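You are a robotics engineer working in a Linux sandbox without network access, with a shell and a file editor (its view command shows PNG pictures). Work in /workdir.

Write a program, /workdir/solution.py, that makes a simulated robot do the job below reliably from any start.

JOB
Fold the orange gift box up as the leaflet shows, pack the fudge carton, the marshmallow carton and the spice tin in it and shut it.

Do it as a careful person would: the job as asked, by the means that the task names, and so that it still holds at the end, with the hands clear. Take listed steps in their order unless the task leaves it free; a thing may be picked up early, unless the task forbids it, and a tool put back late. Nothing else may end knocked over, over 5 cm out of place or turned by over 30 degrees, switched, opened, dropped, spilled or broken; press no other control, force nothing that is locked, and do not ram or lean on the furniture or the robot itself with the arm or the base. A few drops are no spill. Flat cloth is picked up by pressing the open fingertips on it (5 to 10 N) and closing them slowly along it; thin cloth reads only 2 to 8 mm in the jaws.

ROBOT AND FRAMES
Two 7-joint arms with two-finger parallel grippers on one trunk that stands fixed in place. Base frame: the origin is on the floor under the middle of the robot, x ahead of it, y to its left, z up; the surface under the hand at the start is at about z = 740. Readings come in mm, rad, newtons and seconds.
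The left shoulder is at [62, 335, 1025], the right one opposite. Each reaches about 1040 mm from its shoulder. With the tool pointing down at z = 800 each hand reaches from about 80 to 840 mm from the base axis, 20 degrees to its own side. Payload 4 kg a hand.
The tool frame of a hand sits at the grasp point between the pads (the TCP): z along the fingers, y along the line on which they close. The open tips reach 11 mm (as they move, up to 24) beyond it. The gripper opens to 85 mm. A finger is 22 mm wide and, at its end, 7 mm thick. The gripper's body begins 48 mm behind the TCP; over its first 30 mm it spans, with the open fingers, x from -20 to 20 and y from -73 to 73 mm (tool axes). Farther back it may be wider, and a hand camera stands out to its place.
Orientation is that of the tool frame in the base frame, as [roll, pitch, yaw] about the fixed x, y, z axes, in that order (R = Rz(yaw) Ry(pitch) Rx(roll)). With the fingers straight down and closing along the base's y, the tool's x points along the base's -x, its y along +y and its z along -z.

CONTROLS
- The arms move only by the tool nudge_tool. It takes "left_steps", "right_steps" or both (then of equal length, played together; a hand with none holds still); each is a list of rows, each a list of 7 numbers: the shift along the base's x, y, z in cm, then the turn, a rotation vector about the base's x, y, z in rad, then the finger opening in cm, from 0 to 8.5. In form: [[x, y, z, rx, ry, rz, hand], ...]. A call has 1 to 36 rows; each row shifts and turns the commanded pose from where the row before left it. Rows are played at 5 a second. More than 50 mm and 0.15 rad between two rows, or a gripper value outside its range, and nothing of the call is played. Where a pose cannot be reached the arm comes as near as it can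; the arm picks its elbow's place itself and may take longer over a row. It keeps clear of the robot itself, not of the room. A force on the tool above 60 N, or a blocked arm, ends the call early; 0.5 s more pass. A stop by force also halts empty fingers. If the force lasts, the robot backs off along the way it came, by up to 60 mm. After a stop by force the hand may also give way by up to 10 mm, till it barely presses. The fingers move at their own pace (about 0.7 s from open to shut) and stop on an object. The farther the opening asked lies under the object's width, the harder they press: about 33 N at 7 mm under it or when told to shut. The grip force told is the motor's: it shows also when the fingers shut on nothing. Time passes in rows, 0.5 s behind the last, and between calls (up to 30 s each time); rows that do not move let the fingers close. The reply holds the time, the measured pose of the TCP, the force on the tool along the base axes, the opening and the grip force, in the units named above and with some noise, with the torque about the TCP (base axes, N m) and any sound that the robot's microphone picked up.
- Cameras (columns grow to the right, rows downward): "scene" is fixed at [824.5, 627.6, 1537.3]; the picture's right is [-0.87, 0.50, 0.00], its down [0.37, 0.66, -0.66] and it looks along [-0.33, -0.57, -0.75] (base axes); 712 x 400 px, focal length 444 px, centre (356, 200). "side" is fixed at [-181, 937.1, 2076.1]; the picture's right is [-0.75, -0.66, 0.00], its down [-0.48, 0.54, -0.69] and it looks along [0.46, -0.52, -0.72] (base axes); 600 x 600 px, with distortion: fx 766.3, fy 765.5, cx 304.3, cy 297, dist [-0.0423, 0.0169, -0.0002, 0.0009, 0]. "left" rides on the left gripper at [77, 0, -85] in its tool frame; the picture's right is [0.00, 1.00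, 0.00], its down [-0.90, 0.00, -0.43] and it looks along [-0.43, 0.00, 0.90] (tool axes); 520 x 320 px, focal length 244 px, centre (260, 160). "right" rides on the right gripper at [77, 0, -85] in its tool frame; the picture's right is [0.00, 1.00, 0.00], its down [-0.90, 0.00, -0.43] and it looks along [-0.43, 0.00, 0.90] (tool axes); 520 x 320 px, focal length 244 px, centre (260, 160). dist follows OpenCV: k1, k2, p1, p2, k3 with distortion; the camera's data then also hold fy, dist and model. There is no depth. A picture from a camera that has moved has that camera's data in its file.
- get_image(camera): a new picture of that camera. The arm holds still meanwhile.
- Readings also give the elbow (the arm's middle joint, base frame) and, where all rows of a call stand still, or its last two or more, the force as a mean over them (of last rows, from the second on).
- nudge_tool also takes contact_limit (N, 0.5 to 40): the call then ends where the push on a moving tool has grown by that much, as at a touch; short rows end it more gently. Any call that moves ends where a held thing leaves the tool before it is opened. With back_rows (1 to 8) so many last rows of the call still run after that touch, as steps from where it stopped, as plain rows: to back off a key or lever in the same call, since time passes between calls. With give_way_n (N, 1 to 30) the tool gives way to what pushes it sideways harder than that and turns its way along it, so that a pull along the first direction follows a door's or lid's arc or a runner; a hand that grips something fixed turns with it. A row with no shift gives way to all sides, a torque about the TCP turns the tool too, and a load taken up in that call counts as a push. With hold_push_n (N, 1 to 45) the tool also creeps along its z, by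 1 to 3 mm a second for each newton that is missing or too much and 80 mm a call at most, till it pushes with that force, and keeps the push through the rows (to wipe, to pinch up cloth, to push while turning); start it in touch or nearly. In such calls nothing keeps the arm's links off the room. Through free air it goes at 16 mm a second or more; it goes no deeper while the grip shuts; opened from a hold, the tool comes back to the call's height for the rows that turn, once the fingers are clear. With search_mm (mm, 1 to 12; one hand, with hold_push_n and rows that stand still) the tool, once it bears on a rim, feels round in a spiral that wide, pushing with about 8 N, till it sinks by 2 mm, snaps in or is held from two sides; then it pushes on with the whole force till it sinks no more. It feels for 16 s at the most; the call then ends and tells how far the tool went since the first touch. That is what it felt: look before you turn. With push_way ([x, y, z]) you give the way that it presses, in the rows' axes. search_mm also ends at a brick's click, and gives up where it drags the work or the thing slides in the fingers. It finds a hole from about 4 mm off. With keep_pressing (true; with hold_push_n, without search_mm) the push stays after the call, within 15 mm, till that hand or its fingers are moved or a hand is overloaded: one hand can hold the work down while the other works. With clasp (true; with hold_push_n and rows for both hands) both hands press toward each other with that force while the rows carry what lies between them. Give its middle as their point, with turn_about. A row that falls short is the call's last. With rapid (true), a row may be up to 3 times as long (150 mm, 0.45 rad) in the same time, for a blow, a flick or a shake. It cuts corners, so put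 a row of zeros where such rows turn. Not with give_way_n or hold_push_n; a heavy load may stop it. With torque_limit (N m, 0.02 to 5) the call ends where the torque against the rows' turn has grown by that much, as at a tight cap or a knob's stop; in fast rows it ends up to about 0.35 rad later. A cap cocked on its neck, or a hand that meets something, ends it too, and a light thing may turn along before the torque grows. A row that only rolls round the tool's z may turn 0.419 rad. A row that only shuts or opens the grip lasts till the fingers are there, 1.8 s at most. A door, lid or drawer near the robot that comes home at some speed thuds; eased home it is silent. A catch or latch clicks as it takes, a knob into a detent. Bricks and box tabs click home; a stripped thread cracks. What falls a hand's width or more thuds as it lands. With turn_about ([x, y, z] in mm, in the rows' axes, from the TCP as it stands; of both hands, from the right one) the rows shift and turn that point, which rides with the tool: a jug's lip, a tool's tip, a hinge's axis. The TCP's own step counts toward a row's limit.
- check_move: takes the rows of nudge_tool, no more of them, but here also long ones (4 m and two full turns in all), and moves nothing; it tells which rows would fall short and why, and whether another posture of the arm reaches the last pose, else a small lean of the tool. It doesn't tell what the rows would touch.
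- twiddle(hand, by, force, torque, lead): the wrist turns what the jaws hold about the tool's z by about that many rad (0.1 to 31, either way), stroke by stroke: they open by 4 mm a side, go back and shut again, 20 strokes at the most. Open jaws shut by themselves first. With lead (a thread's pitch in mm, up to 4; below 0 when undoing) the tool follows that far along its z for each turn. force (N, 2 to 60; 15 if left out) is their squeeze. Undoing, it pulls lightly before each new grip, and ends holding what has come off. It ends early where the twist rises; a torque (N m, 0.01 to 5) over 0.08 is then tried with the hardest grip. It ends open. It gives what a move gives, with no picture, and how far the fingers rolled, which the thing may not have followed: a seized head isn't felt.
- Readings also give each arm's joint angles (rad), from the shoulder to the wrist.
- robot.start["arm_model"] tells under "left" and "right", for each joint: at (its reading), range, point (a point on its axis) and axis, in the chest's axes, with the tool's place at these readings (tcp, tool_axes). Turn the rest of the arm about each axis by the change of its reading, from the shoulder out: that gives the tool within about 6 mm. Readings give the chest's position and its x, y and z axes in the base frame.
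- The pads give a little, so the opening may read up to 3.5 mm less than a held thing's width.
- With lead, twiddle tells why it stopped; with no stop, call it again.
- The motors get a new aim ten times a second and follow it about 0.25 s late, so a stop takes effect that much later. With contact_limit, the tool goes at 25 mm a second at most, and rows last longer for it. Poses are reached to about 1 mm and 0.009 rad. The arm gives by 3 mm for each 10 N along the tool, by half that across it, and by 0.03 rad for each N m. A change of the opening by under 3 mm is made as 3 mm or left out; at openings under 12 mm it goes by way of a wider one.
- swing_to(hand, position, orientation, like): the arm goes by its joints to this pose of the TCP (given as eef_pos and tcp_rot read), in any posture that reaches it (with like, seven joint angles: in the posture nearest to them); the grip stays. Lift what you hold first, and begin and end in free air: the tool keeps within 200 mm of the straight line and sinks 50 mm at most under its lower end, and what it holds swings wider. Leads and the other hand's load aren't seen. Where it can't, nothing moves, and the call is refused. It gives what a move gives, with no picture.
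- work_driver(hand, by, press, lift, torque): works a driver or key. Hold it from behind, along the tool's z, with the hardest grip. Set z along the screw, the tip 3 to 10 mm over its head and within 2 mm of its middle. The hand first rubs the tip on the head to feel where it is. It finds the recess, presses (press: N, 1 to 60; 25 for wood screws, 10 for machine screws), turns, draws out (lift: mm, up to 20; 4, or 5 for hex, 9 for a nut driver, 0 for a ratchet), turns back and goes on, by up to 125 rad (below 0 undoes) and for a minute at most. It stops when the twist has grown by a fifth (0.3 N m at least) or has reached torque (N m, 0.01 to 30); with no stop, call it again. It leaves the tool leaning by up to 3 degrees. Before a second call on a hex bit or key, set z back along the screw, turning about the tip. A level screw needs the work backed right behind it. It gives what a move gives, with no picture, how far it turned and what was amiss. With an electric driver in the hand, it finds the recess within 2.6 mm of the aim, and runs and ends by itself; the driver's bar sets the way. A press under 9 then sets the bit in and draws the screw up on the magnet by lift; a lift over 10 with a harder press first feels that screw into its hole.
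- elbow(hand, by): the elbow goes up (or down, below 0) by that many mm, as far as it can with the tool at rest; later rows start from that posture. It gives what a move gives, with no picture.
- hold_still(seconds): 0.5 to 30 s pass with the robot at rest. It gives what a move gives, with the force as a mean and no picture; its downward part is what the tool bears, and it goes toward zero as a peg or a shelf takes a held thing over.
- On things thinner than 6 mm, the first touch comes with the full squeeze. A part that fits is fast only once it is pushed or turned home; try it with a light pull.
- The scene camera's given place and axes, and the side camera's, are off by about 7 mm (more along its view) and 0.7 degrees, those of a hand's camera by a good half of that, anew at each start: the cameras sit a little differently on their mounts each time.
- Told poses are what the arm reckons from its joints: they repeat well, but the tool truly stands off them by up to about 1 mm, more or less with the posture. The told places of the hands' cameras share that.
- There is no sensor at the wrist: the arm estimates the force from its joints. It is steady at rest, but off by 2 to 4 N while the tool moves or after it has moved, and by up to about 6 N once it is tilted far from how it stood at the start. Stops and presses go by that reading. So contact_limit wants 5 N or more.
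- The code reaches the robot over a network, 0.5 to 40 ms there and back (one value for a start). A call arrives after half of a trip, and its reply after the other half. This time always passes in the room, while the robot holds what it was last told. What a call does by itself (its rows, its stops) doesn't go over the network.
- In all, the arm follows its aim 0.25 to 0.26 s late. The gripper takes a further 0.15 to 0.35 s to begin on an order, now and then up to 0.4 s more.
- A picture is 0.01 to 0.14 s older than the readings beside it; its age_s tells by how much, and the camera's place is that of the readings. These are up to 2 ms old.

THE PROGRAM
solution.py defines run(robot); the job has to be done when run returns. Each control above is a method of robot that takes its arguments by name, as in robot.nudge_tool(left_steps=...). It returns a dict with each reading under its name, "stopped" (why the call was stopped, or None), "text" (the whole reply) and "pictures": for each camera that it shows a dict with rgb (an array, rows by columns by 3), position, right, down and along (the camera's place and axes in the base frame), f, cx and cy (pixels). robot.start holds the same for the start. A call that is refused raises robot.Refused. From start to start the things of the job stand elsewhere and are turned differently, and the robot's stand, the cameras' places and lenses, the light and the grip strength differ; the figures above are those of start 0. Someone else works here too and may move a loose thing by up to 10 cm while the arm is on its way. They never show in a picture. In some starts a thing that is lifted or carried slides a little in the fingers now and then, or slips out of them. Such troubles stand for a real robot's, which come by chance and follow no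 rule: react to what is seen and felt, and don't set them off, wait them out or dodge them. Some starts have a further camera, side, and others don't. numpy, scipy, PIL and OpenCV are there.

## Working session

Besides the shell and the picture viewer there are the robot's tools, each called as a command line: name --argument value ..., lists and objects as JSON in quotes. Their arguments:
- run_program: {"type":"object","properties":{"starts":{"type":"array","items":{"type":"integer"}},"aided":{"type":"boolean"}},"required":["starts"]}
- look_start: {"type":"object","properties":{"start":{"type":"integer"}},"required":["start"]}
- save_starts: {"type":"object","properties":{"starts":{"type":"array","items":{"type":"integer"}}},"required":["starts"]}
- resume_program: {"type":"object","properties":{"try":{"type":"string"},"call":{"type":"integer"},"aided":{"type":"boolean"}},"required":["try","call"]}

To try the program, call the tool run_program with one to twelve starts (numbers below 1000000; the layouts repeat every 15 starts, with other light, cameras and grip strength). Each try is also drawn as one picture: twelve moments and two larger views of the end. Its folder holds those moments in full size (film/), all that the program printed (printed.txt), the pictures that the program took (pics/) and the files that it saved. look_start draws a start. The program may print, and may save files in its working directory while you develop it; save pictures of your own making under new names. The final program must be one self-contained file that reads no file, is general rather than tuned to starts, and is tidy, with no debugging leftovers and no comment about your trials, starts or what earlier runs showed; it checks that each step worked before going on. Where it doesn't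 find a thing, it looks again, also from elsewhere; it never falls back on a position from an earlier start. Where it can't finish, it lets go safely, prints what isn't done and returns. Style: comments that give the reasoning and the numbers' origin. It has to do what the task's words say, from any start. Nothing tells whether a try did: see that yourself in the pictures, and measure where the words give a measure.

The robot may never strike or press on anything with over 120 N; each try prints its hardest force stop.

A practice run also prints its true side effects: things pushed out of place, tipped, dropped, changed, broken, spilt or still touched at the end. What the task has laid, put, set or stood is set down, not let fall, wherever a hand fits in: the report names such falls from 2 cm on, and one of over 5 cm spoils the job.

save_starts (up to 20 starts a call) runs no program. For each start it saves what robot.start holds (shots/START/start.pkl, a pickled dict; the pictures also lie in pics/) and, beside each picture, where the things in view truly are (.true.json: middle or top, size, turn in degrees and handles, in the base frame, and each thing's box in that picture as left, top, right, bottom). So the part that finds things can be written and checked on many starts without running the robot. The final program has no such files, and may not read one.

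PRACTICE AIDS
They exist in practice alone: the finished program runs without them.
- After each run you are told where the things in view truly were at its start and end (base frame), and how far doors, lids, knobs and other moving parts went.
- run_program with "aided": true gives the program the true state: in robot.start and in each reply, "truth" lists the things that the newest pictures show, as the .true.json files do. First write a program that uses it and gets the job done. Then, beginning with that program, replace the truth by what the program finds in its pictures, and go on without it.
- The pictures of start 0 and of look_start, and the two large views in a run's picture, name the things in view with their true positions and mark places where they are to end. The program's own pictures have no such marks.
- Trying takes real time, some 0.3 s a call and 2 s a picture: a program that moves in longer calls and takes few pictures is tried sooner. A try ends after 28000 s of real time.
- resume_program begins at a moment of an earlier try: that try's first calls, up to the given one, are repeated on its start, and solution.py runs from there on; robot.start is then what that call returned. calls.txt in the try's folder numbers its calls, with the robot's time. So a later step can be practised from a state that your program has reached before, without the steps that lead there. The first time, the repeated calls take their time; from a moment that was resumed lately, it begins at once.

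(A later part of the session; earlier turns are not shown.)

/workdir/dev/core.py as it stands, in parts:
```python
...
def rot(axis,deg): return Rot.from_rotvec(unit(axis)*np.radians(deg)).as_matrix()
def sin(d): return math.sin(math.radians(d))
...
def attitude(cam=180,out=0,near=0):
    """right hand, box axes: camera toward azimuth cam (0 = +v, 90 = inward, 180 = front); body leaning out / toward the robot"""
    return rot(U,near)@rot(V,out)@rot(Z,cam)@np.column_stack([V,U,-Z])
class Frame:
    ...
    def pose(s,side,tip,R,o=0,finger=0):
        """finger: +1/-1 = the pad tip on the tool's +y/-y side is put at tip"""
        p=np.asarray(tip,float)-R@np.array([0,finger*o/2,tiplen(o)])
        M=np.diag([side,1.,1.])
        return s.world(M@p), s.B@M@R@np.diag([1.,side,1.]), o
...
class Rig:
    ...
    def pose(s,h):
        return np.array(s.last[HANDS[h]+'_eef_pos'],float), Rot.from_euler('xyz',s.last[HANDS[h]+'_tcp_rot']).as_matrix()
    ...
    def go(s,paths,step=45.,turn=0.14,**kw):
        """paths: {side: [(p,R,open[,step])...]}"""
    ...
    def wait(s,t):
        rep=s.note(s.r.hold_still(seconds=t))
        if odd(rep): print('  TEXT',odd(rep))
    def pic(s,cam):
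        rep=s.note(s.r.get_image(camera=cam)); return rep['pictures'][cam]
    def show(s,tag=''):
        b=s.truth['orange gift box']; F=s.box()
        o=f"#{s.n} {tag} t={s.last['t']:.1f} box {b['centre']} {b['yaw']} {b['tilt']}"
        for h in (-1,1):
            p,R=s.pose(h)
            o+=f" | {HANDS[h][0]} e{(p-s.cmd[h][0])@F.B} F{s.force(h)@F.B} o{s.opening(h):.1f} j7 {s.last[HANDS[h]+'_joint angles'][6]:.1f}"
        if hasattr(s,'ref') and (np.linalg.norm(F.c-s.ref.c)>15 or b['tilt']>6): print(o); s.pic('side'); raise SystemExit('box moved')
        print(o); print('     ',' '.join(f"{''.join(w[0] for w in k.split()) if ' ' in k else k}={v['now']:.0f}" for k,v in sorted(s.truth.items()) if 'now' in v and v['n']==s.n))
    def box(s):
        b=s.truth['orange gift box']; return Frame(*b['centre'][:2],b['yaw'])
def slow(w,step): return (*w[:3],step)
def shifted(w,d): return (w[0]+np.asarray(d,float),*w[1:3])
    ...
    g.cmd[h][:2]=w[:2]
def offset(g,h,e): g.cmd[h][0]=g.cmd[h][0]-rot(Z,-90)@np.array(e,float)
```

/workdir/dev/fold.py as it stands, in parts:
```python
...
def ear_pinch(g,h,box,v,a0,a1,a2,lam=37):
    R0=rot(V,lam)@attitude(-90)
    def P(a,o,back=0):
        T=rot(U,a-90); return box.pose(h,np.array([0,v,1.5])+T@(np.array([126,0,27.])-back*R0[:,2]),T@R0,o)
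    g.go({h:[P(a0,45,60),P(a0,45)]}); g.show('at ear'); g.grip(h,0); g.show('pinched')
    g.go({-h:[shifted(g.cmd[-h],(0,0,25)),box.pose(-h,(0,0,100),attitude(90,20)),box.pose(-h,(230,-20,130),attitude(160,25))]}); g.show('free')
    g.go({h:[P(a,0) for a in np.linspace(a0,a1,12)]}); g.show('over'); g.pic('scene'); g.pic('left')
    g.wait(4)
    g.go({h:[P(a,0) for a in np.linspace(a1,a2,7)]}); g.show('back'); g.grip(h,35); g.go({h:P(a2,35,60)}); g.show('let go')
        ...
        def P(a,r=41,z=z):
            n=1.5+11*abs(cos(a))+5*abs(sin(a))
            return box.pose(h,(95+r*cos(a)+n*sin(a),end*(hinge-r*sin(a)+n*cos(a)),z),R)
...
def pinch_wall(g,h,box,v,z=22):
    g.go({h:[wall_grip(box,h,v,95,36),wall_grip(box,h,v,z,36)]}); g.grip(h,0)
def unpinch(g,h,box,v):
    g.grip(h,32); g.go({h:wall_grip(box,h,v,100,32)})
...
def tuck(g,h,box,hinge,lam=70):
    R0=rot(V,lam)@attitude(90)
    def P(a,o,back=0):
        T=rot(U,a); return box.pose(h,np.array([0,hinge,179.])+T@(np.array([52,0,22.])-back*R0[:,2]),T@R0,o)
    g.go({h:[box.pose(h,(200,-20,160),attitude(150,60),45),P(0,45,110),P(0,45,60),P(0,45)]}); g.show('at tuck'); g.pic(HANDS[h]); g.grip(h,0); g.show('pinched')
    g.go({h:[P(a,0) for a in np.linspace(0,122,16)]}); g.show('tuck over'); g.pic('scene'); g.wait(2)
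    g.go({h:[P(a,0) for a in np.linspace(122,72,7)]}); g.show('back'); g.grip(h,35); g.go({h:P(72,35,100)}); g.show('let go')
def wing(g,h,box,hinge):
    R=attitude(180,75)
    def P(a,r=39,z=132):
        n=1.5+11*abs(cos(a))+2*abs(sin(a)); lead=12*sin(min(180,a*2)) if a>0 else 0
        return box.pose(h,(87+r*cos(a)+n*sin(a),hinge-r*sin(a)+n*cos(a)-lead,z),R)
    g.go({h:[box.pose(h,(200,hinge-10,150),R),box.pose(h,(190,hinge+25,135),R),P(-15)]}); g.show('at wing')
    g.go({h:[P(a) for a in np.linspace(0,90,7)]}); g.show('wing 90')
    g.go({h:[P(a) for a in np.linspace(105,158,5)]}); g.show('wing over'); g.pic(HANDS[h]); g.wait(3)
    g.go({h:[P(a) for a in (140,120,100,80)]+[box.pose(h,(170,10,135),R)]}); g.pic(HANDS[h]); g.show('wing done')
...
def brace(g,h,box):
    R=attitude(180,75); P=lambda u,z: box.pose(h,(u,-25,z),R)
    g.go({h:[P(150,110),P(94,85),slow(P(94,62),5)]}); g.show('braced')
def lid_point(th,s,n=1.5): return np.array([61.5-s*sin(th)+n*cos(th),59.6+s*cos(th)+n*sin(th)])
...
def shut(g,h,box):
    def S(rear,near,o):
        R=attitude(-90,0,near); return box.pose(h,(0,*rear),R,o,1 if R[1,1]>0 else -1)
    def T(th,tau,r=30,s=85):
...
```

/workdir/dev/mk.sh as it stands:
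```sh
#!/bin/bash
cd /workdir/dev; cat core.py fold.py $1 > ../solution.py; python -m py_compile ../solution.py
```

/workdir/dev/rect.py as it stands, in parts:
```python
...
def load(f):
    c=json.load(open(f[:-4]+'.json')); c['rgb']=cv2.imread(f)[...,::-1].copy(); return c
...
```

View /workdir/runs/033_start4/film.png

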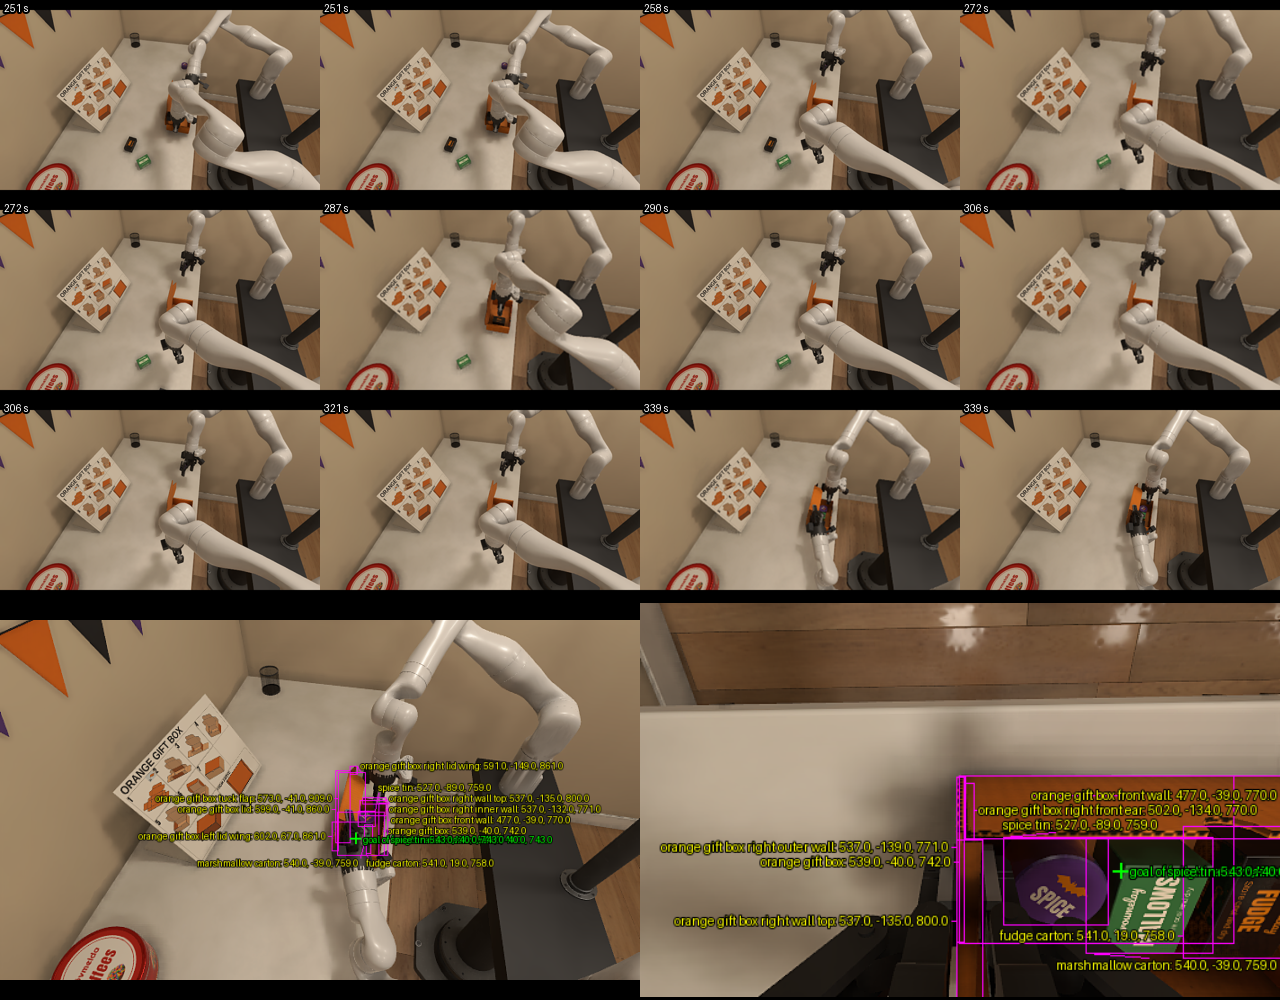

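```bash
cd /workdir; tail -14 runs/033_start4/calls.txt; python - <<'E'
import pickle,numpy as np
s=pickle.load(open('shots/4/start.pkl','rb'))
print(np.array(s['arm_model']['left']['range']))
E
```

```text
147 310.4 s nudge_tool
148 311.4 s nudge_tool
149 312.9 s hold_still
150 317.0 s nudge_tool
151 318.1 s nudge_tool
152 319.2 s nudge_tool
153 321.5 s nudge_tool
154 321.5 s get_image
155 324.0 s nudge_tool
156 325.5 s nudge_tool
157 330.6 s nudge_tool
158 330.6 s get_image
159 332.1 s nudge_tool
160 338.7 s nudge_tool
[[-3.05433  3.05433]
 [-2.19911  2.19911]
 [-3.05433  3.05433]
 [ 0.03491  2.53073]
 [-3.05433  3.05433]
 [-2.04204  2.04204]
 [-3.05433  3.05433]]
```

```bash
cd /workdir; python - <<'E'
s=open('dev/fold.py').read()
s=s.replace("R0=rot(V,lam)@attitude(90)\n    def P(a,o,back=0):\n        T=rot(U,a); return box.pose(h,np.array([0,hinge,179.])","R0=rot(V,lam)@attitude(-90)\n    def P(a,o,back=0):\n        T=rot(U,a); return box.pose(h,np.array([0,hinge,179.])")
s=s.replace("g.go({h:[box.pose(h,(200,-20,160),attitude(150,60),45),P(0,45,110)","g.go({h:[box.pose(h,(240,20,170),attitude(60,30),45),box.pose(h,(220,40,200),attitude(-30,50),45),P(0,45,110)")
s=s.replace("def wing(g,h,box,hinge):\n    R=attitude(180,75)","def wing(g,h,box,hinge,cam=0):\n    R=attitude(cam,75)")
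open('dev/fold.py','w').write(s)
E
cat > dev/m4.py <<'E'
def run(robot):
    g=Rig(robot); g.pic('scene'); g.show('resumed'); g.ref=box=g.box()
    tuck(g,-1,box,63); wing(g,-1,box,62); g.pic('side')
    g.go({-1:[box.pose(-1,(200,-20,130),attitude(90,40),36),box.pose(-1,(150,-35,120),attitude(180,10),36)]})
    unpinch(g,1,box,-35); box=g.box(); pinch_wall(g,-1,box,-35,38); g.show('holds'); box=g.box()
    g.go({1:[box.pose(1,(200,-20,130),attitude(170,40))]})
    wing(g,1,box,62,170); g.pic('side'); g.show('flaps')
    unpinch(g,-1,box,-35); box=g.box(); g.go({-1:box.pose(-1,(170,-35,120),attitude(180,30))}); brace(g,-1,box)
    g.go({1:[box.pose(1,(200,20,220),attitude(90,30)),box.pose(1,(120,60,260),attitude(0,10),85)]})
    shut(g,1,g.box()); g.go({-1:[shifted(g.cmd[-1],(0,0,30)),box.pose(-1,(200,-35,120),attitude(180,40))]}); g.wait(5); g.pic('side'); g.show('end')
E
dev/mk.sh m4.py
```

```text
(no output)
```

resume_program --try "runs/033_start4" --call 156 --aided true

```text
start 4: the program crashed; ended at 406 s after 40 calls; force stops 0; side effects: gift box lid is still touched; gift box flap is still touched; picture: runs/034_start4/film.png
truly, at the start (base frame, mm): orange gift box middle [591.0, -22.0, 741.0], turned -95.0 degrees; fudge carton middle [772.0, 188.0, 755.0], turned 84.0 degrees; orange gift box inside top [595.0, -22.0, 743.0], turned -95.0 degrees; marshmallow carton middle [680.0, 263.0, 756.0], turned -137.0 degrees; spice tin middle [566.0, -516.0, 756.0], turned 52.0 degrees; orange gift box right inner wall middle [576.0, -213.0, 741.0], turned to 0.0 degrees (shut 90.0, open 0.0); orange gift box right front ear middle [492.0, -136.0, 741.0], turned to -0.0 degrees (shut 90.0, open 0.0); orange gift box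 right wall top middle [578.0, -181.0, 741.0], turned to 0.0 degrees (shut 90.0, open 0.0); orange gift box right outer wall middle [581.0, -149.0, 741.0], turned to 0.0 degrees (shut 90.0, open 0.0); orange gift box right back ear middle [670.0, -151.0, 741.0], turned to 0.0 degrees (shut 90.0, open 0.0); orange gift box left front ear middle [512.0, 107.0, 741.0], turned to -0.0 degrees (shut 90.0, open 0.0); orange gift box front wall middle [501.0, -14.0, 741.0], turned to 0.0 degrees (shut 90.0, open 0.0); orange gift box left inner wall middle [607.0, 169.0, 741.0], turned to 0.0 degrees (shut 90.0, open 0.0); orange gift box left wall top middle [604.0, 138.0, 741.0], turned to 0.0 degrees (shut 90.0, open 0.0); orange gift box left outer wall middle [602.0, 105.0, 741.0], turned to 0.0 degrees (shut 90.0, open 0.0); orange gift box back wall middle [682.0, -29.0, 741.0], turned to -0.0 degrees (shut 90.0, open 0.0)
truly, at the end (base frame, mm): orange gift box middle [500.0, -40.0, 741.0], turned -91.0 degrees; fudge carton middle [503.0, 20.0, 758.0], turned 0.0 degrees; orange gift box inside top [504.0, -40.0, 743.0], turned -91.0 degrees; marshmallow carton middle [501.0, -40.0, 759.0], turned 178.0 degrees; spice tin middle [489.0, -90.0, 759.0], turned 51.0 degrees; orange gift box left wall top middle [501.0, 55.0, 799.0], turned to 91.8 degrees (shut 90.0, open 0.0); orange gift box lid middle [540.0, -41.0, 856.0], turned to 18.1 degrees (shut 90.0, open 0.0); orange gift box tuck flap middle [495.0, -40.0, 909.0], turned to 77.0 degrees (shut 90.0, open 0.0); orange gift box left outer wall middle [501.0, 58.0, 771.0], turned to 89.5 degrees (shut 90.0, open 0.0); orange gift box left lid wing middle [521.0, 50.0, 850.0], turned to 80.6 degrees (shut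 90.0, open 0.0); orange gift box right lid wing middle [519.0, -131.0, 850.0], turned to 81.2 degrees (shut 90.0, open 0.0); orange gift box front wall middle [438.0, -40.0, 770.0], turned to 89.6 degrees (shut 90.0, open 0.0); orange gift box back wall middle [561.0, -41.0, 771.0], turned to 91.3 degrees (shut 90.0, open 0.0); orange gift box right wall top middle [499.0, -135.0, 800.0], turned to 89.8 degrees (shut 90.0, open 0.0); orange gift box right inner wall middle [499.0, -132.0, 771.0], turned to 89.5 degrees (shut 90.0, open 0.0); orange gift box right outer wall middle [499.0, -139.0, 771.0], turned to 89.5 degrees (shut 90.0, open 0.0)
truly, parts that move: orange gift box right inner wall turns from 90 (shut) to 0 (open) degrees: 0 at the start, 0 to 89.5 on the way, 89.5 at the end; orange gift box right front ear turns from 90 (shut) to 0 (open) degrees: -0 at the start, -0 to 89.6 on the way, 89.5 at the end; orange gift box right wall top turns from 90 (shut) to 0 (open) degrees: 0 at the start, 0 to 91.5 on the way, 89.8 at the end; orange gift box right outer wall turns from 90 (shut) to 0 (open) degrees: 0 at the start, 0 to 90 on the way, 89.5 at the end; orange gift box right back ear turns from 90 (shut) to 0 (open) degrees: 0 at the start, 0 to 89.6 on the way, 89.6 at the end; orange gift box left front ear turns from 90 (shut) to 0 (open) degrees: -0 at the start, -0 to 89.6 on the way, 89.5 at the end; orange gift box front wall turns from 90 (shut) to 0 (open) degrees: 0 at the start, 0 to 89.6 on the way, 89.6 at the end; orange gift box left inner wall turns from 90 (shut) to 0 (open) degrees: 0 at the start, 0 to 87.5 on the way, 87.5 at the end
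0.8  2.5] o0.0 j7 0.6 | r e[0.9 0.4 0. ] F[ 2.5  2.4 -0.2] o9.5 j7 1.9
      fw=90 llw=144 lwt=93 lid=-3 rbe=90 rfe=90 riw=89 rlw=16 row=90 rwt=91 tf=67
#17 wing done t=363.1 box [539.0, -40.0, 742.0] -91.0 0 | l e[-1.4 -0.9 -0.6] F[-0.2  0.4  2.7] o0.0 j7 0.6 | r e[ 0.  -0.2  0. ] F[-0.7  1.8 -0.4] o9.5 j7 1.9
      bw=89 fw=90 llw=81 low=90 lwt=93 lid=-1 rfe=90 riw=89 rlw=16 row=90 rwt=91
#23 holds t=374.2 box [540.0, -37.0, 741.0] -91.0 0 | l e[-2.5 -0.7 -1.2] F[-2.4  1.   3.9] o9.5 j7 1.9 | r e[-0.  -0.5  0.5] F[-1.6 -0.5 -0.5] o32.5 j7 2.0
      fw=90 liw=87 llw=81 low=90 lwt=93 lid=-1 rfe=90 riw=89 rlw=16 row=90 rwt=90
#25 at wing t=378.1 box [540.0, -37.0, 742.0] -91.0 0 | l e[-2.7 -0.6 -1.2] F[-1.  -0.1  1.1] o9.5 j7 1.9 | r e[1.1 0.  0.6] F[-3.2  2.8 -0.4] o0.0 j7 2.8
      bw=89 fw=90 liw=87 llw=81 low=90 lwt=94 lid=-1 riw=89 rlw=16 row=90 rwt=90
#26 wing 90 t=380.1 box [542.0, -36.0, 742.0] -90.0 0 | l e[-3.2 -0.3 -1.2] F[-2.8  0.   2.8] o9.5 j7 1.9 | r e[-0.1 -0.8  0.6] F[-2.1  0.7 -1.8] o0.0 j7 2.8
      fw=90 liw=87 llw=81 low=90 lwt=94 lid=-3 rfe=90 riw=89 rlw=86 row=90 rwt=90
#27 wing over t=381.6 box [542.0, -36.0, 742.0] -90.0 0 | l e[-3.  -0.5 -1.2] F[-3.3 -0.7  2.2] o9.5 j7 1.9 | r e[ 0.5 -0.4  0.5] F[-1.1  1.6 -1.5] o0.0 j7 2.8
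      fw=90 liw=87 llw=81 low=90 lwt=94 lid=-3 riw=89 rlw=143 row=90 rwt=90 tf=67
#31 wing done t=387.6 box [541.0, -37.0, 742.0] -90.0 0 | l e[-2.8 -0.6 -1.2] F[-1.4 -0.6  1.1] o9.5 j7 1.9 | r e[-0.2 -0.   0.5] F[-3.   2.4  0.8] o0.0 j7 2.8
      bw=89 fw=90 lbe=90 liw=87 llw=81 low=90 lwt=94 riw=89 rlw=81 row=90 rwt=90
#32 flaps t=387.6 box [541.0, -37.0, 742.0] -90.0 0 | l e[-2.8 -0.6 -1.2] F[-1.4 -0.6  1.1] o9.5 j7 1.9 | r e[-0.2 -0.   0.5] F[-3.   2.4  0.8] o0.0 j7 2.8
      bw=89 fw=90 lbe=90 liw=87 llw=81 low=90 lwt=94 lid=-1 riw=89 rlw=81 row=90 rwt=90
#36 braced t=394.2 box [541.0, -40.0, 741.0] -90.0 0 | l e[-3.1 -0.7 -0.9] F[-3.4  0.7  3. ] o0.0 j7 2.9 | r e[-0.7 -0.  -0.4] F[-2.8  2.6  0.1] o0.0 j7 2.8
      bw=89 fw=90 lbe=90 liw=87 llw=81 low=90 lwt=92 rfe=90 riw=89 rlw=81 row=90 rwt=90
#38 behind lid t=404.0 box [541.0, -40.0, 741.0] -90.0 0 | l e[-2.7 -0.8 -0.7] F[-2.2  0.6  1.5] o0.0 j7 2.9 | r e[ 1.3 -0.8 -0.6] F[-0.3  1.3  0.2] o85.2 j7 -2.1
      bw=89 fw=90 lbe=90 liw=87 llw=81 low=90 lwt=92 lid=-1 riw=89 rlw=81 rwt=90 tf=67
#39 lid 48 t=405.6 box [500.0, -40.0, 741.0] -91.0 0 | l e[-2.7 -1.  -0.8] F[-2.2  0.3  0.7] o0.0 j7 2.9 | r e[ 0.2 -0.6  2.4] F[-0.9  2.3  3.9] o85.2 j7 -2.3
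box moved
```

```bash
cd /workdir; cat $(ls -d runs/* | tail -1)/printed.txt | head -32| cut -c1-200
```

```text
#1 resumed t=325.5 box [540.0, -40.0, 742.0] -92.0 0 | l e[0. 0. 0.] F[-3.1 -0.7 -1.3] o84.8 j7 1.9 | r e[0. 0. 0.] F[-0.9  1.  -1. ] o9.5 j7 1.9
      bw=89 fw=89 lfe=90 liw=86 llw=-1 lwt=94 lid=-1 riw=89 rlw=16 row=90 rwt=92
#2 at tuck t=334.1 box [540.0, -40.0, 741.0] -92.0 0 | l e[-2.3 -1.2 -0.2] F[ 0.  -0.2  1.3] o45.5 j7 -1.0 | r e[0.2 0.  0. ] F[-0.1  1.2 -1.1] o9.5 j7 1.9
      bw=89 fw=89 liw=86 llw=-1 lwt=94 lid=-1 riw=89 rlw=16 row=90 rwt=92 tf=-0
#4 pinched t=336.2 box [540.0, -40.0, 742.0] -92.0 0 | l e[-2.6 -1.2  0. ] F[ 0.1 -0.1  1.7] o3.2 j7 -1.0 | r e[ 0.  -0.1  0. ] F[-1.4  1.5 -1.9] o9.5 j7 1.9
      bw=89 fw=89 llw=-1 lid=1 rbe=90 rfe=90 riw=89 rlw=16 row=90 rwt=92 tf=-1
#5 tuck over t=342.9 box [540.0, -40.0, 742.0] -92.0 0 | l e[-1.5 -2.3  0.7] F[-0.1 -0.4  6.7] o3.2 j7 1.5 | r e[-0.7  0.3  0.1] F[-4.3  2.2 -1. ] o9.5 j7 1.9
      fw=89 llw=-1 lwt=94 lid=2 rbe=90 rfe=90 riw=89 rlw=16 row=90 rwt=91 tf=120
#8 back t=348.6 box [540.0, -39.0, 742.0] -92.0 0 | l e[-2.2 -0.5 -0. ] F[2.5 0.9 3.1] o3.2 j7 0.8 | r e[-0.9 -0.2  0.4] F[-4.7  0.8  0.1] o9.5 j7 1.9
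      fw=89 llw=-1 lwt=94 lid=1 rbe=90 rfe=90 riw=89 rlw=16 row=90 rwt=91 tf=71
#10 let go t=351.7 box [540.0, -40.0, 742.0] -92.0 0 | l e[-3.1 -1.5  0.1] F[-0.3  1.   2.5] o34.8 j7 0.7 | r e[ 0.2 -0.1  0. ] F[-1.   0.5 -1.5] o9.5 j7 1.9
      bw=90 fw=89 llw=-1 lwt=94 lid=0 rbe=90 rfe=90 riw=89 rlw=16 row=90 rwt=91
#11 at wing t=353.6 box [540.0, -40.0, 742.0] -92.0 0 | l e[-2.4 -1.5 -1.3] F[-4.3 -0.1  1.5] o0.0 j7 0.5 | r e[0.1 0.  0. ] F[-1.9  2.2 -0.4] o9.5 j7 1.9
      bw=90 fw=89 llw=-1 low=90 lwt=94 rbe=90 rfe=90 riw=89 rlw=16 row=90 rwt=91
#12 wing 90 t=355.6 box [540.0, -41.0, 742.0] -91.0 0 | l e[-3.1 -0.9 -0.4] F[-4.2  0.9  3.2] o0.0 j7 0.6 | r e[1.  0.2 0. ] F[2.1 0.8 0.9] o9.5 j7 1.9
      fw=90 liw=86 llw=83 low=90 lwt=93 rbe=90 rfe=90 riw=89 rlw=16 row=90 rwt=91
#13 wing over t=357.1 box [541.0, -42.0, 742.0] -92.0 0 | l e[-2.8 -1.7 -0.2] F[-3.9 -0.8  2.5] o0.0 j7 0.6 | r e[0.9 0.4 0. ] F[ 2.5  2.4 -0.2] o9.5 j7 1.9
      fw=90 llw=144 lwt=93 lid=-3 rbe=90 rfe=90 riw=89 rlw=16 row=90 rwt=91 tf=67
#17 wing done t=363.1 box [539.0, -40.0, 742.0] -91.0 0 | l e[-1.4 -0.9 -0.6] F[-0.2  0.4  2.7] o0.0 j7 0.6 | r e[ 0.  -0.2  0. ] F[-0.7  1.8 -0.4] o9.5 j7 1.9
      bw=89 fw=90 llw=81 low=90 lwt=93 lid=-1 rfe=90 riw=89 rlw=16 row=90 rwt=91
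#23 holds t=374.2 box [540.0, -37.0, 741.0] -91.0 0 | l e[-2.5 -0.7 -1.2] F[-2.4  1.   3.9] o9.5 j7 1.9 | r e[-0.  -0.5  0.5] F[-1.6 -0.5 -0.5] o32.5 j7 2.0
      fw=90 liw=87 llw=81 low=90 lwt=93 lid=-1 rfe=90 riw=89 rlw=16 row=90 rwt=90
#25 at wing t=378.1 box [540.0, -37.0, 742.0] -91.0 0 | l e[-2.7 -0.6 -1.2] F[-1.  -0.1  1.1] o9.5 j7 1.9 | r e[1.1 0.  0.6] F[-3.2  2.8 -0.4] o0.0 j7 2.8
      bw=89 fw=90 liw=87 llw=81 low=90 lwt=94 lid=-1 riw=89 rlw=16 row=90 rwt=90
#26 wing 90 t=380.1 box [542.0, -36.0, 742.0] -90.0 0 | l e[-3.2 -0.3 -1.2] F[-2.8  0.   2.8] o9.5 j7 1.9 | r e[-0.1 -0.8  0.6] F[-2.1  0.7 -1.8] o0.0 j7 2.8
      fw=90 liw=87 llw=81 low=90 lwt=94 lid=-3 rfe=90 riw=89 rlw=86 row=90 rwt=90
#27 wing over t=381.6 box [542.0, -36.0, 742.0] -90.0 0 | l e[-3.  -0.5 -1.2] F[-3.3 -0.7  2.2] o9.5 j7 1.9 | r e[ 0.5 -0.4  0.5] F[-1.1  1.6 -1.5] o0.0 j7 2.8
      fw=90 liw=87 llw=81 low=90 lwt=94 lid=-3 riw=89 rlw=143 row=90 rwt=90 tf=67
#31 wing done t=387.6 box [541.0, -37.0, 742.0] -90.0 0 | l e[-2.8 -0.6 -1.2] F[-1.4 -0.6  1.1] o9.5 j7 1.9 | r e[-0.2 -0.   0.5] F[-3.   2.4  0.8] o0.0 j7 2.8
      bw=89 fw=90 lbe=90 liw=87 llw=81 low=90 lwt=94 riw=89 rlw=81 row=90 rwt=90
#32 flaps t=387.6 box [541.0, -37.0, 742.0] -90.0 0 | l e[-2.8 -0.6 -1.2] F[-1.4 -0.6  1.1] o9.5 j7 1.9 | r e[-0.2 -0.   0.5] F[-3.   2.4  0.8] o0.0 j7 2.8
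      bw=89 fw=90 lbe=90 liw=87 llw=81 low=90 lwt=94 lid=-1 riw=89 rlw=81 row=90 rwt=90
```

```bash
cd /workdir; python - <<'E'
s=open('dev/fold.py').read()
s=s.replace("lead=12*sin(min(180,a*2)) if a>0 else 0","lead=12*sin(min(180,a*2)) if a>0 else 0; lead-=max(0,a-90)/68*9")
s=s.replace("""    R=attitude(180,75); P=lambda u,z: box.pose(h,(u,-25,z),R)
    g.go({h:[P(150,110),P(94,85),slow(P(94,62),5)]}); g.show('braced')""","""    R=attitude(90,82); P=lambda u,z: box.pose(h,(u,-25,z),R)
    g.go({h:[P(150,110),P(93,88),slow(P(93,62),5)]}); g.show('braced')""")
s=s.replace("R=attitude(-90,0,near); return box.pose(h,(0,*rear)","R=attitude(90,0,near); return box.pose(h,(0,*rear)")
open('dev/fold.py','w').write(s)
s=open('dev/core.py').read()
s=s.replace("def offset(g,h,e): g.cmd[h][0]=g.cmd[h][0]-rot(Z,-90)@np.array(e,float)","def offset(g,h,e): g.cmd[h][0]=g.cmd[h][0]-rot(Z,-90)@np.array(e,float)")
open('dev/core.py','w').write(s)
E
cat > dev/m4.py <<'E'
def run(robot):
    g=Rig(robot); offset(g,-1,(-.5,-.3,0)); g.pic('scene'); g.show('resumed'); g.ref=box=g.box()
    wing(g,-1,box,62); g.pic('side')
    g.go({-1:[box.pose(-1,(200,-20,130),attitude(90,40),36),box.pose(-1,(150,-35,120),attitude(180,10),36)]})
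    unpinch(g,1,box,-35); box=g.box(); pinch_wall(g,-1,box,-35,38); g.show('holds'); box=g.box()
    g.go({1:[box.pose(1,(200,-20,130),attitude(170,40))]})
    wing(g,1,box,62,170); g.pic('side'); g.show('flaps')
    unpinch(g,-1,box,-35); box=g.box(); g.go({-1:box.pose(-1,(170,-35,120),attitude(130,40))}); brace(g,-1,box)
    g.go({1:[box.pose(1,(200,20,220),attitude(90,30)),box.pose(1,(120,60,260),attitude(90,10),85)]})
    shut(g,1,g.box()); g.go({-1:[shifted(g.cmd[-1],(0,0,30)),box.pose(-1,(200,-35,120),attitude(90,60))]}); g.wait(5); g.pic('side'); g.show('end')
E
dev/mk.sh m4.py; sed -n '160,170p' runs/034_start4/calls.txt
```

```text
160 336.2 s nudge_tool
161 342.9 s nudge_tool
162 342.9 s get_image
163 345.4 s hold_still
164 348.6 s nudge_tool
165 350.6 s nudge_tool
166 351.7 s nudge_tool
167 353.6 s nudge_tool
168 355.6 s nudge_tool
169 357.1 s nudge_tool
170 357.1 s get_image
```

resume_program --try "runs/034_start4" --call 166 --aided true

```text
start 4: the program crashed; ended at 410 s after 40 calls; force stops 0; side effects: gift box lid is still touched; gift box flap is still touched; gift box left roll is still touched; picture: runs/035_start4/film.png
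truly, at the start (base frame, mm): orange gift box middle [591.0, -22.0, 741.0], turned -95.0 degrees; fudge carton middle [772.0, 188.0, 755.0], turned 84.0 degrees; orange gift box inside top [595.0, -22.0, 743.0], turned -95.0 degrees; marshmallow carton middle [680.0, 263.0, 756.0], turned -137.0 degrees; spice tin middle [566.0, -516.0, 756.0], turned 52.0 degrees; orange gift box right inner wall middle [576.0, -213.0, 741.0], turned to 0.0 degrees (shut 90.0, open 0.0); orange gift box right front ear middle [492.0, -136.0, 741.0], turned to -0.0 degrees (shut 90.0, open 0.0); orange gift box right wall top middle [578.0, -181.0, 741.0], turned to 0.0 degrees (shut 90.0, open 0.0); orange gift box right outer wall middle [581.0, -149.0, 741.0], turned to 0.0 degrees (shut 90.0, open 0.0); orange gift box right back ear middle [670.0, -151.0, 741.0], turned to 0.0 degrees (shut 90.0, open 0.0); orange gift box left front ear middle [512.0, 107.0, 741.0], turned to -0.0 degrees (shut 90.0, open 0.0); orange gift box front wall middle [501.0, -14.0, 741.0], turned to 0.0 degrees (shut 90.0, open 0.0); orange gift box left inner wall middle [607.0, 169.0, 741.0], turned to 0.0 degrees (shut 90.0, open 0.0); orange gift box left wall top middle [604.0, 138.0, 741.0], turned to 0.0 degrees (shut 90.0, open 0.0); orange gift box left outer wall middle [602.0, 105.0, 741.0], turned to 0.0 degrees (shut 90.0, open 0.0); orange gift box back wall middle [682.0, -29.0, 741.0], turned to -0.0 degrees (shut 90.0, open 0.0)
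truly, at the end (base frame, mm): orange gift box middle [562.0, -31.0, 741.0], turned -85.0 degrees; orange gift box tuck flap middle [483.0, -38.0, 811.0], turned to -27.4 degrees (shut 90.0, open 0.0); orange gift box left wall top middle [554.0, 63.0, 799.0], turned to 94.5 degrees (shut 90.0, open 0.0); orange gift box left front ear middle [520.0, 60.0, 769.0], turned to 89.6 degrees (shut 90.0, open 0.0); orange gift box front wall middle [501.0, -37.0, 770.0], turned to 89.7 degrees (shut 90.0, open 0.0); orange gift box left lid wing middle [556.0, 56.0, 778.0], turned to 87.7 degrees (shut 90.0, open 0.0); orange gift box left outer wall middle [553.0, 67.0, 771.0], turned to 89.8 degrees (shut 90.0, open 0.0); orange gift box left inner wall middle [554.0, 60.0, 770.0], turned to 86.0 degrees (shut 90.0, open 0.0); orange gift box lid middle [565.0, -31.0, 799.0], turned to 91.5 degrees (shut 90.0, open 0.0); orange gift box right front ear middle [536.0, -129.0, 769.0], turned to 89.5 degrees (shut 90.0, open 0.0); orange gift box right wall top middle [571.0, -126.0, 800.0], turned to 89.5 degrees (shut 90.0, open 0.0); orange gift box right lid wing middle [571.0, -118.0, 778.0], turned to 88.9 degrees (shut 90.0, open 0.0); orange gift box right inner wall middle [570.0, -122.0, 771.0], turned to 89.8 degrees (shut 90.0, open 0.0); orange gift box back wall middle [624.0, -26.0, 771.0], turned to 88.6 degrees (shut 90.0, open 0.0)
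truly, parts that move: orange gift box right inner wall turns from 90 (shut) to 0 (open) degrees: 0 at the start, 0 to 89.8 on the way, 89.8 at the end; orange gift box right front ear turns from 90 (shut) to 0 (open) degrees: -0 at the start, -0 to 89.6 on the way, 89.5 at the end; orange gift box right wall top turns from 90 (shut) to 0 (open) degrees: 0 at the start, 0 to 91.5 on the way, 89.5 at the end; orange gift box right outer wall turns from 90 (shut) to 0 (open) degrees: 0 at the start, 0 to 90 on the way, 89.5 at the end; orange gift box right back ear turns from 90 (shut) to 0 (open) degrees: 0 at the start, 0 to 0 on the way, 0 at the end; orange gift box left front ear turns from 90 (shut) to 0 (open) degrees: -0 at the start, -0 to 89.7 on the way, 89.6 at the end; orange gift box front wall turns from 90 (shut) to 0 (open) degrees: 0 at the start, 0 to 89.7 on the way, 89.7 at the end; orange gift box left inner wall turns from 90 (shut) to 0 (open) degrees: 0 at the start, 0 to 87.2 on the way, 86 at the end
w=87 llw=87 low=90 lwt=93 lid=-1 riw=89 rlw=16 row=90 rwt=90
#17 wing 90 t=380.0 box [542.0, -38.0, 742.0] -90.0 0 | l e[-0.9  1.  -0.4] F[-3.3  1.7  0.9] o9.5 j7 1.9 | r e[ 0.4 -0.1  0.4] F[-1.9  0.8 -1.5] o0.0 j7 2.8
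      fw=90 liw=87 llw=87 low=90 lwt=93 lid=-2 rfe=90 riw=89 rlw=85 row=90 rwt=90
#18 wing over t=381.6 box [542.0, -39.0, 742.0] -90.0 0 | l e[-0.2  0.4 -0.1] F[-3.3  1.1  1.6] o9.5 j7 1.9 | r e[ 0.2 -0.4  0.1] F[-1.5  1.5 -1.5] o0.0 j7 2.8
      fw=90 liw=87 llw=87 low=90 lwt=93 lid=-5 riw=89 rlw=150 row=90 rwt=90 tf=67
#22 wing done t=387.6 box [541.0, -40.0, 742.0] -91.0 0 | l e[ 0.1  0.2 -0.1] F[-1.8  0.4  1.6] o9.5 j7 1.9 | r e[-0.8  0.3 -0.1] F[-3.8  2.6  0.2] o0.0 j7 2.8
      bw=89 fw=90 lbe=90 liw=87 llw=87 low=90 lwt=93 riw=89 rlw=85 row=90 rwt=90
#23 flaps t=387.6 box [541.0, -40.0, 742.0] -91.0 0 | l e[ 0.1  0.2 -0.1] F[-1.8  0.4  1.6] o9.5 j7 1.9 | r e[-0.8  0.3 -0.1] F[-3.8  2.6  0.2] o0.0 j7 2.8
      bw=89 fw=90 lbe=90 liw=87 llw=87 low=90 lwt=93 riw=89 rlw=85 row=90 rwt=90
#27 braced t=395.6 box [541.0, -40.0, 741.0] -91.0 0 | l e[ 0.6 -0.4  9.2] F[-2.3  2.2 19.3] o0.0 j7 1.9 | r e[-0.7  0.1  0.2] F[-3.7  3.   0.1] o0.0 j7 2.8
      bw=89 fw=90 lbe=90 liw=87 llw=87 low=90 lwt=92 riw=89 rlw=85 row=90 rwt=90
#29 behind lid t=401.0 box [541.0, -40.0, 741.0] -91.0 0 | l e[ 0.5 -0.4  9.2] F[-1.9  1.9 18.1] o0.0 j7 1.9 | r e[-0.3 -0.1 -0.1] F[-0.4  0.8 -0.3] o85.2 j7 0.7
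      bw=89 fw=90 lbe=90 liw=87 llw=87 low=90 lwt=92 lid=-1 rlw=85 rwt=90 tf=67
#30 lid 48 t=402.6 box [541.0, -40.0, 741.0] -91.0 0 | l e[ 0.4 -0.4  9.2] F[-2.5  1.7 18.4] o0.0 j7 1.9 | r e[-0.8  0.1  0.9] F[-2.2  2.9  2.1] o85.2 j7 0.4
      fw=90 lbe=90 liw=87 llw=88 low=90 lwt=92 lid=44 rfe=90 rlw=87 rwt=90 tf=66
#32 lid 60 t=404.7 box [539.0, -40.0, 741.0] -92.0 0 | l e[ 0.7 -1.   9. ] F[-2.6  0.8 17.5] o0.0 j7 1.9 | r e[-1.3  8.3 11.3] F[-1.4  9.5 13.5] o59.2 j7 0.1
      bw=91 fw=90 lbe=90 liw=87 llw=88 low=90 lwt=92 lid=39 rlw=87 rwt=90 tf=99
#35 lid 72 t=406.3 box [539.0, -40.0, 741.0] -92.0 0 | l e[ 0.7 -1.1  9. ] F[-2.2  1.2 17.2] o0.0 j7 1.9 | r e[-1.4  5.3 15.5] F[ 1.5  3.1 20. ] o62.8 j7 -0.1
      fw=90 lbe=90 liw=87 llw=88 low=90 lwt=92 lid=48 rfe=90 rlw=88 rwt=90 tf=92
  TEXT ['stopped in row 7 (right hand): the held thing left the tool; the commanded pose is now the measured one']
#39 lid down t=410.0 box [562.0, -31.0, 741.0] -85.0 0 | l e[0.2 2.  8.7] F[-0.5  2.6 16.7] o0.0 j7 1.9 | r e[-0.2 -1.6  4.1] F[ 1.3 -6.8  9.1] o61.2 j7 0.6
box moved
```

```bash
cd /workdir; cat $(ls -d runs/* | tail -1)/printed.txt | head -32| cut -c1-200
```

```text
#1 resumed t=351.7 box [540.0, -40.0, 742.0] -92.0 0 | l e[-0.5 -0.3  0. ] F[-0.3  1.   2.5] o34.8 j7 0.7 | r e[0. 0. 0.] F[-1.   0.5 -1.5] o9.5 j7 1.9
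      bw=90 fw=89 llw=-1 lwt=94 lid=0 rfe=90 riw=89 rlw=16 row=90 rwt=91 tf=67
#2 at wing t=353.7 box [540.0, -40.0, 741.0] -92.0 0 | l e[-0.5 -0.2 -1. ] F[-4.2 -0.   1.1] o0.0 j7 0.5 | r e[-0.1  0.1  0. ] F[-1.1  0.9 -1.2] o9.5 j7 1.9
      bw=90 fw=89 liw=86 llw=-1 low=90 lwt=94 rfe=90 riw=89 rlw=16 row=90 rwt=91
#3 wing 90 t=355.6 box [539.0, -41.0, 742.0] -91.0 0 | l e[0.  0.  0.2] F[-3.5  0.4  1.9] o0.0 j7 0.6 | r e[1.1 0.5 0.1] F[ 1.8  0.4 -1.3] o9.5 j7 1.9
      fw=90 liw=86 llw=85 low=90 lwt=93 lid=4 rfe=90 riw=89 rlw=16 row=90 rwt=91
#4 wing over t=357.1 box [541.0, -42.0, 742.0] -92.0 0 | l e[ 0.5 -1.3  0.3] F[-3.6 -1.3  3.3] o0.0 j7 0.6 | r e[1.3 0.6 0.1] F[ 1.8  2.3 -0.1] o9.5 j7 1.9
      fw=90 liw=86 llw=153 lwt=93 lid=-5 rfe=90 riw=89 rlw=16 row=90 rwt=91 tf=67
#8 wing done t=363.1 box [539.0, -40.0, 742.0] -92.0 0 | l e[ 1.2 -0.1  0.1] F[-1.7  0.   2.6] o0.0 j7 0.6 | r e[-0.   0.3  0. ] F[-0.5  0.8  0.3] o9.5 j7 1.9
      bw=89 fw=90 llw=87 low=90 lwt=93 lid=-1 rfe=90 riw=89 rlw=16 row=90 rwt=91
#14 holds t=374.2 box [540.0, -40.0, 742.0] -91.0 0 | l e[ 0.  -0.6 -0.3] F[-1.8  0.9  2. ] o9.5 j7 1.9 | r e[ 0.2 -0.1  0.2] F[-2.  -0.5 -0.8] o32.5 j7 2.0
      fw=90 liw=87 llw=87 low=90 lwt=93 lid=-1 rfe=90 riw=89 rlw=16 row=90 rwt=90
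#16 at wing t=378.1 box [540.0, -40.0, 742.0] -91.0 0 | l e[-0.2 -0.6 -0.3] F[-1.8 -0.   0.8] o9.5 j7 1.9 | r e[-0.7  0.7  0.3] F[-3.4  2.7 -0.6] o0.0 j7 2.8
      bw=89 fw=90 liw=87 llw=87 low=90 lwt=93 lid=-1 riw=89 rlw=16 row=90 rwt=90
#17 wing 90 t=380.0 box [542.0, -38.0, 742.0] -90.0 0 | l e[-0.9  1.  -0.4] F[-3.3  1.7  0.9] o9.5 j7 1.9 | r e[ 0.4 -0.1  0.4] F[-1.9  0.8 -1.5] o0.0 j7 2.8
      fw=90 liw=87 llw=87 low=90 lwt=93 lid=-2 rfe=90 riw=89 rlw=85 row=90 rwt=90
#18 wing over t=381.6 box [542.0, -39.0, 742.0] -90.0 0 | l e[-0.2  0.4 -0.1] F[-3.3  1.1  1.6] o9.5 j7 1.9 | r e[ 0.2 -0.4  0.1] F[-1.5  1.5 -1.5] o0.0 j7 2.8
      fw=90 liw=87 llw=87 low=90 lwt=93 lid=-5 riw=89 rlw=150 row=90 rwt=90 tf=67
#22 wing done t=387.6 box [541.0, -40.0, 742.0] -91.0 0 | l e[ 0.1  0.2 -0.1] F[-1.8  0.4  1.6] o9.5 j7 1.9 | r e[-0.8  0.3 -0.1] F[-3.8  2.6  0.2] o0.0 j7 2.8
      bw=89 fw=90 lbe=90 liw=87 llw=87 low=90 lwt=93 riw=89 rlw=85 row=90 rwt=90
#23 flaps t=387.6 box [541.0, -40.0, 742.0] -91.0 0 | l e[ 0.1  0.2 -0.1] F[-1.8  0.4  1.6] o9.5 j7 1.9 | r e[-0.8  0.3 -0.1] F[-3.8  2.6  0.2] o0.0 j7 2.8
      bw=89 fw=90 lbe=90 liw=87 llw=87 low=90 lwt=93 riw=89 rlw=85 row=90 rwt=90
#27 braced t=395.6 box [541.0, -40.0, 741.0] -91.0 0 | l e[ 0.6 -0.4  9.2] F[-2.3  2.2 19.3] o0.0 j7 1.9 | r e[-0.7  0.1  0.2] F[-3.7  3.   0.1] o0.0 j7 2.8
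      bw=89 fw=90 lbe=90 liw=87 llw=87 low=90 lwt=92 riw=89 rlw=85 row=90 rwt=90
#29 behind lid t=401.0 box [541.0, -40.0, 741.0] -91.0 0 | l e[ 0.5 -0.4  9.2] F[-1.9  1.9 18.1] o0.0 j7 1.9 | r e[-0.3 -0.1 -0.1] F[-0.4  0.8 -0.3] o85.2 j7 0.7
      bw=89 fw=90 lbe=90 liw=87 llw=87 low=90 lwt=92 lid=-1 rlw=85 rwt=90 tf=67
#30 lid 48 t=402.6 box [541.0, -40.0, 741.0] -91.0 0 | l e[ 0.4 -0.4  9.2] F[-2.5  1.7 18.4] o0.0 j7 1.9 | r e[-0.8  0.1  0.9] F[-2.2  2.9  2.1] o85.2 j7 0.4
      fw=90 lbe=90 liw=87 llw=88 low=90 lwt=92 lid=44 rfe=90 rlw=87 rwt=90 tf=66
#32 lid 60 t=404.7 box [539.0, -40.0, 741.0] -92.0 0 | l e[ 0.7 -1.   9. ] F[-2.6  0.8 17.5] o0.0 j7 1.9 | r e[-1.3  8.3 11.3] F[-1.4  9.5 13.5] o59.2 j7 0.1
      bw=91 fw=90 lbe=90 liw=87 llw=88 low=90 lwt=92 lid=39 rlw=87 rwt=90 tf=99
#35 lid 72 t=406.3 box [539.0, -40.0, 741.0] -92.0 0 | l e[ 0.7 -1.1  9. ] F[-2.2  1.2 17.2] o0.0 j7 1.9 | r e[-1.4  5.3 15.5] F[ 1.5  3.1 20. ] o62.8 j7 -0.1
      fw=90 lbe=90 liw=87 llw=88 low=90 lwt=92 lid=48 rfe=90 rlw=88 rwt=90 tf=92
```

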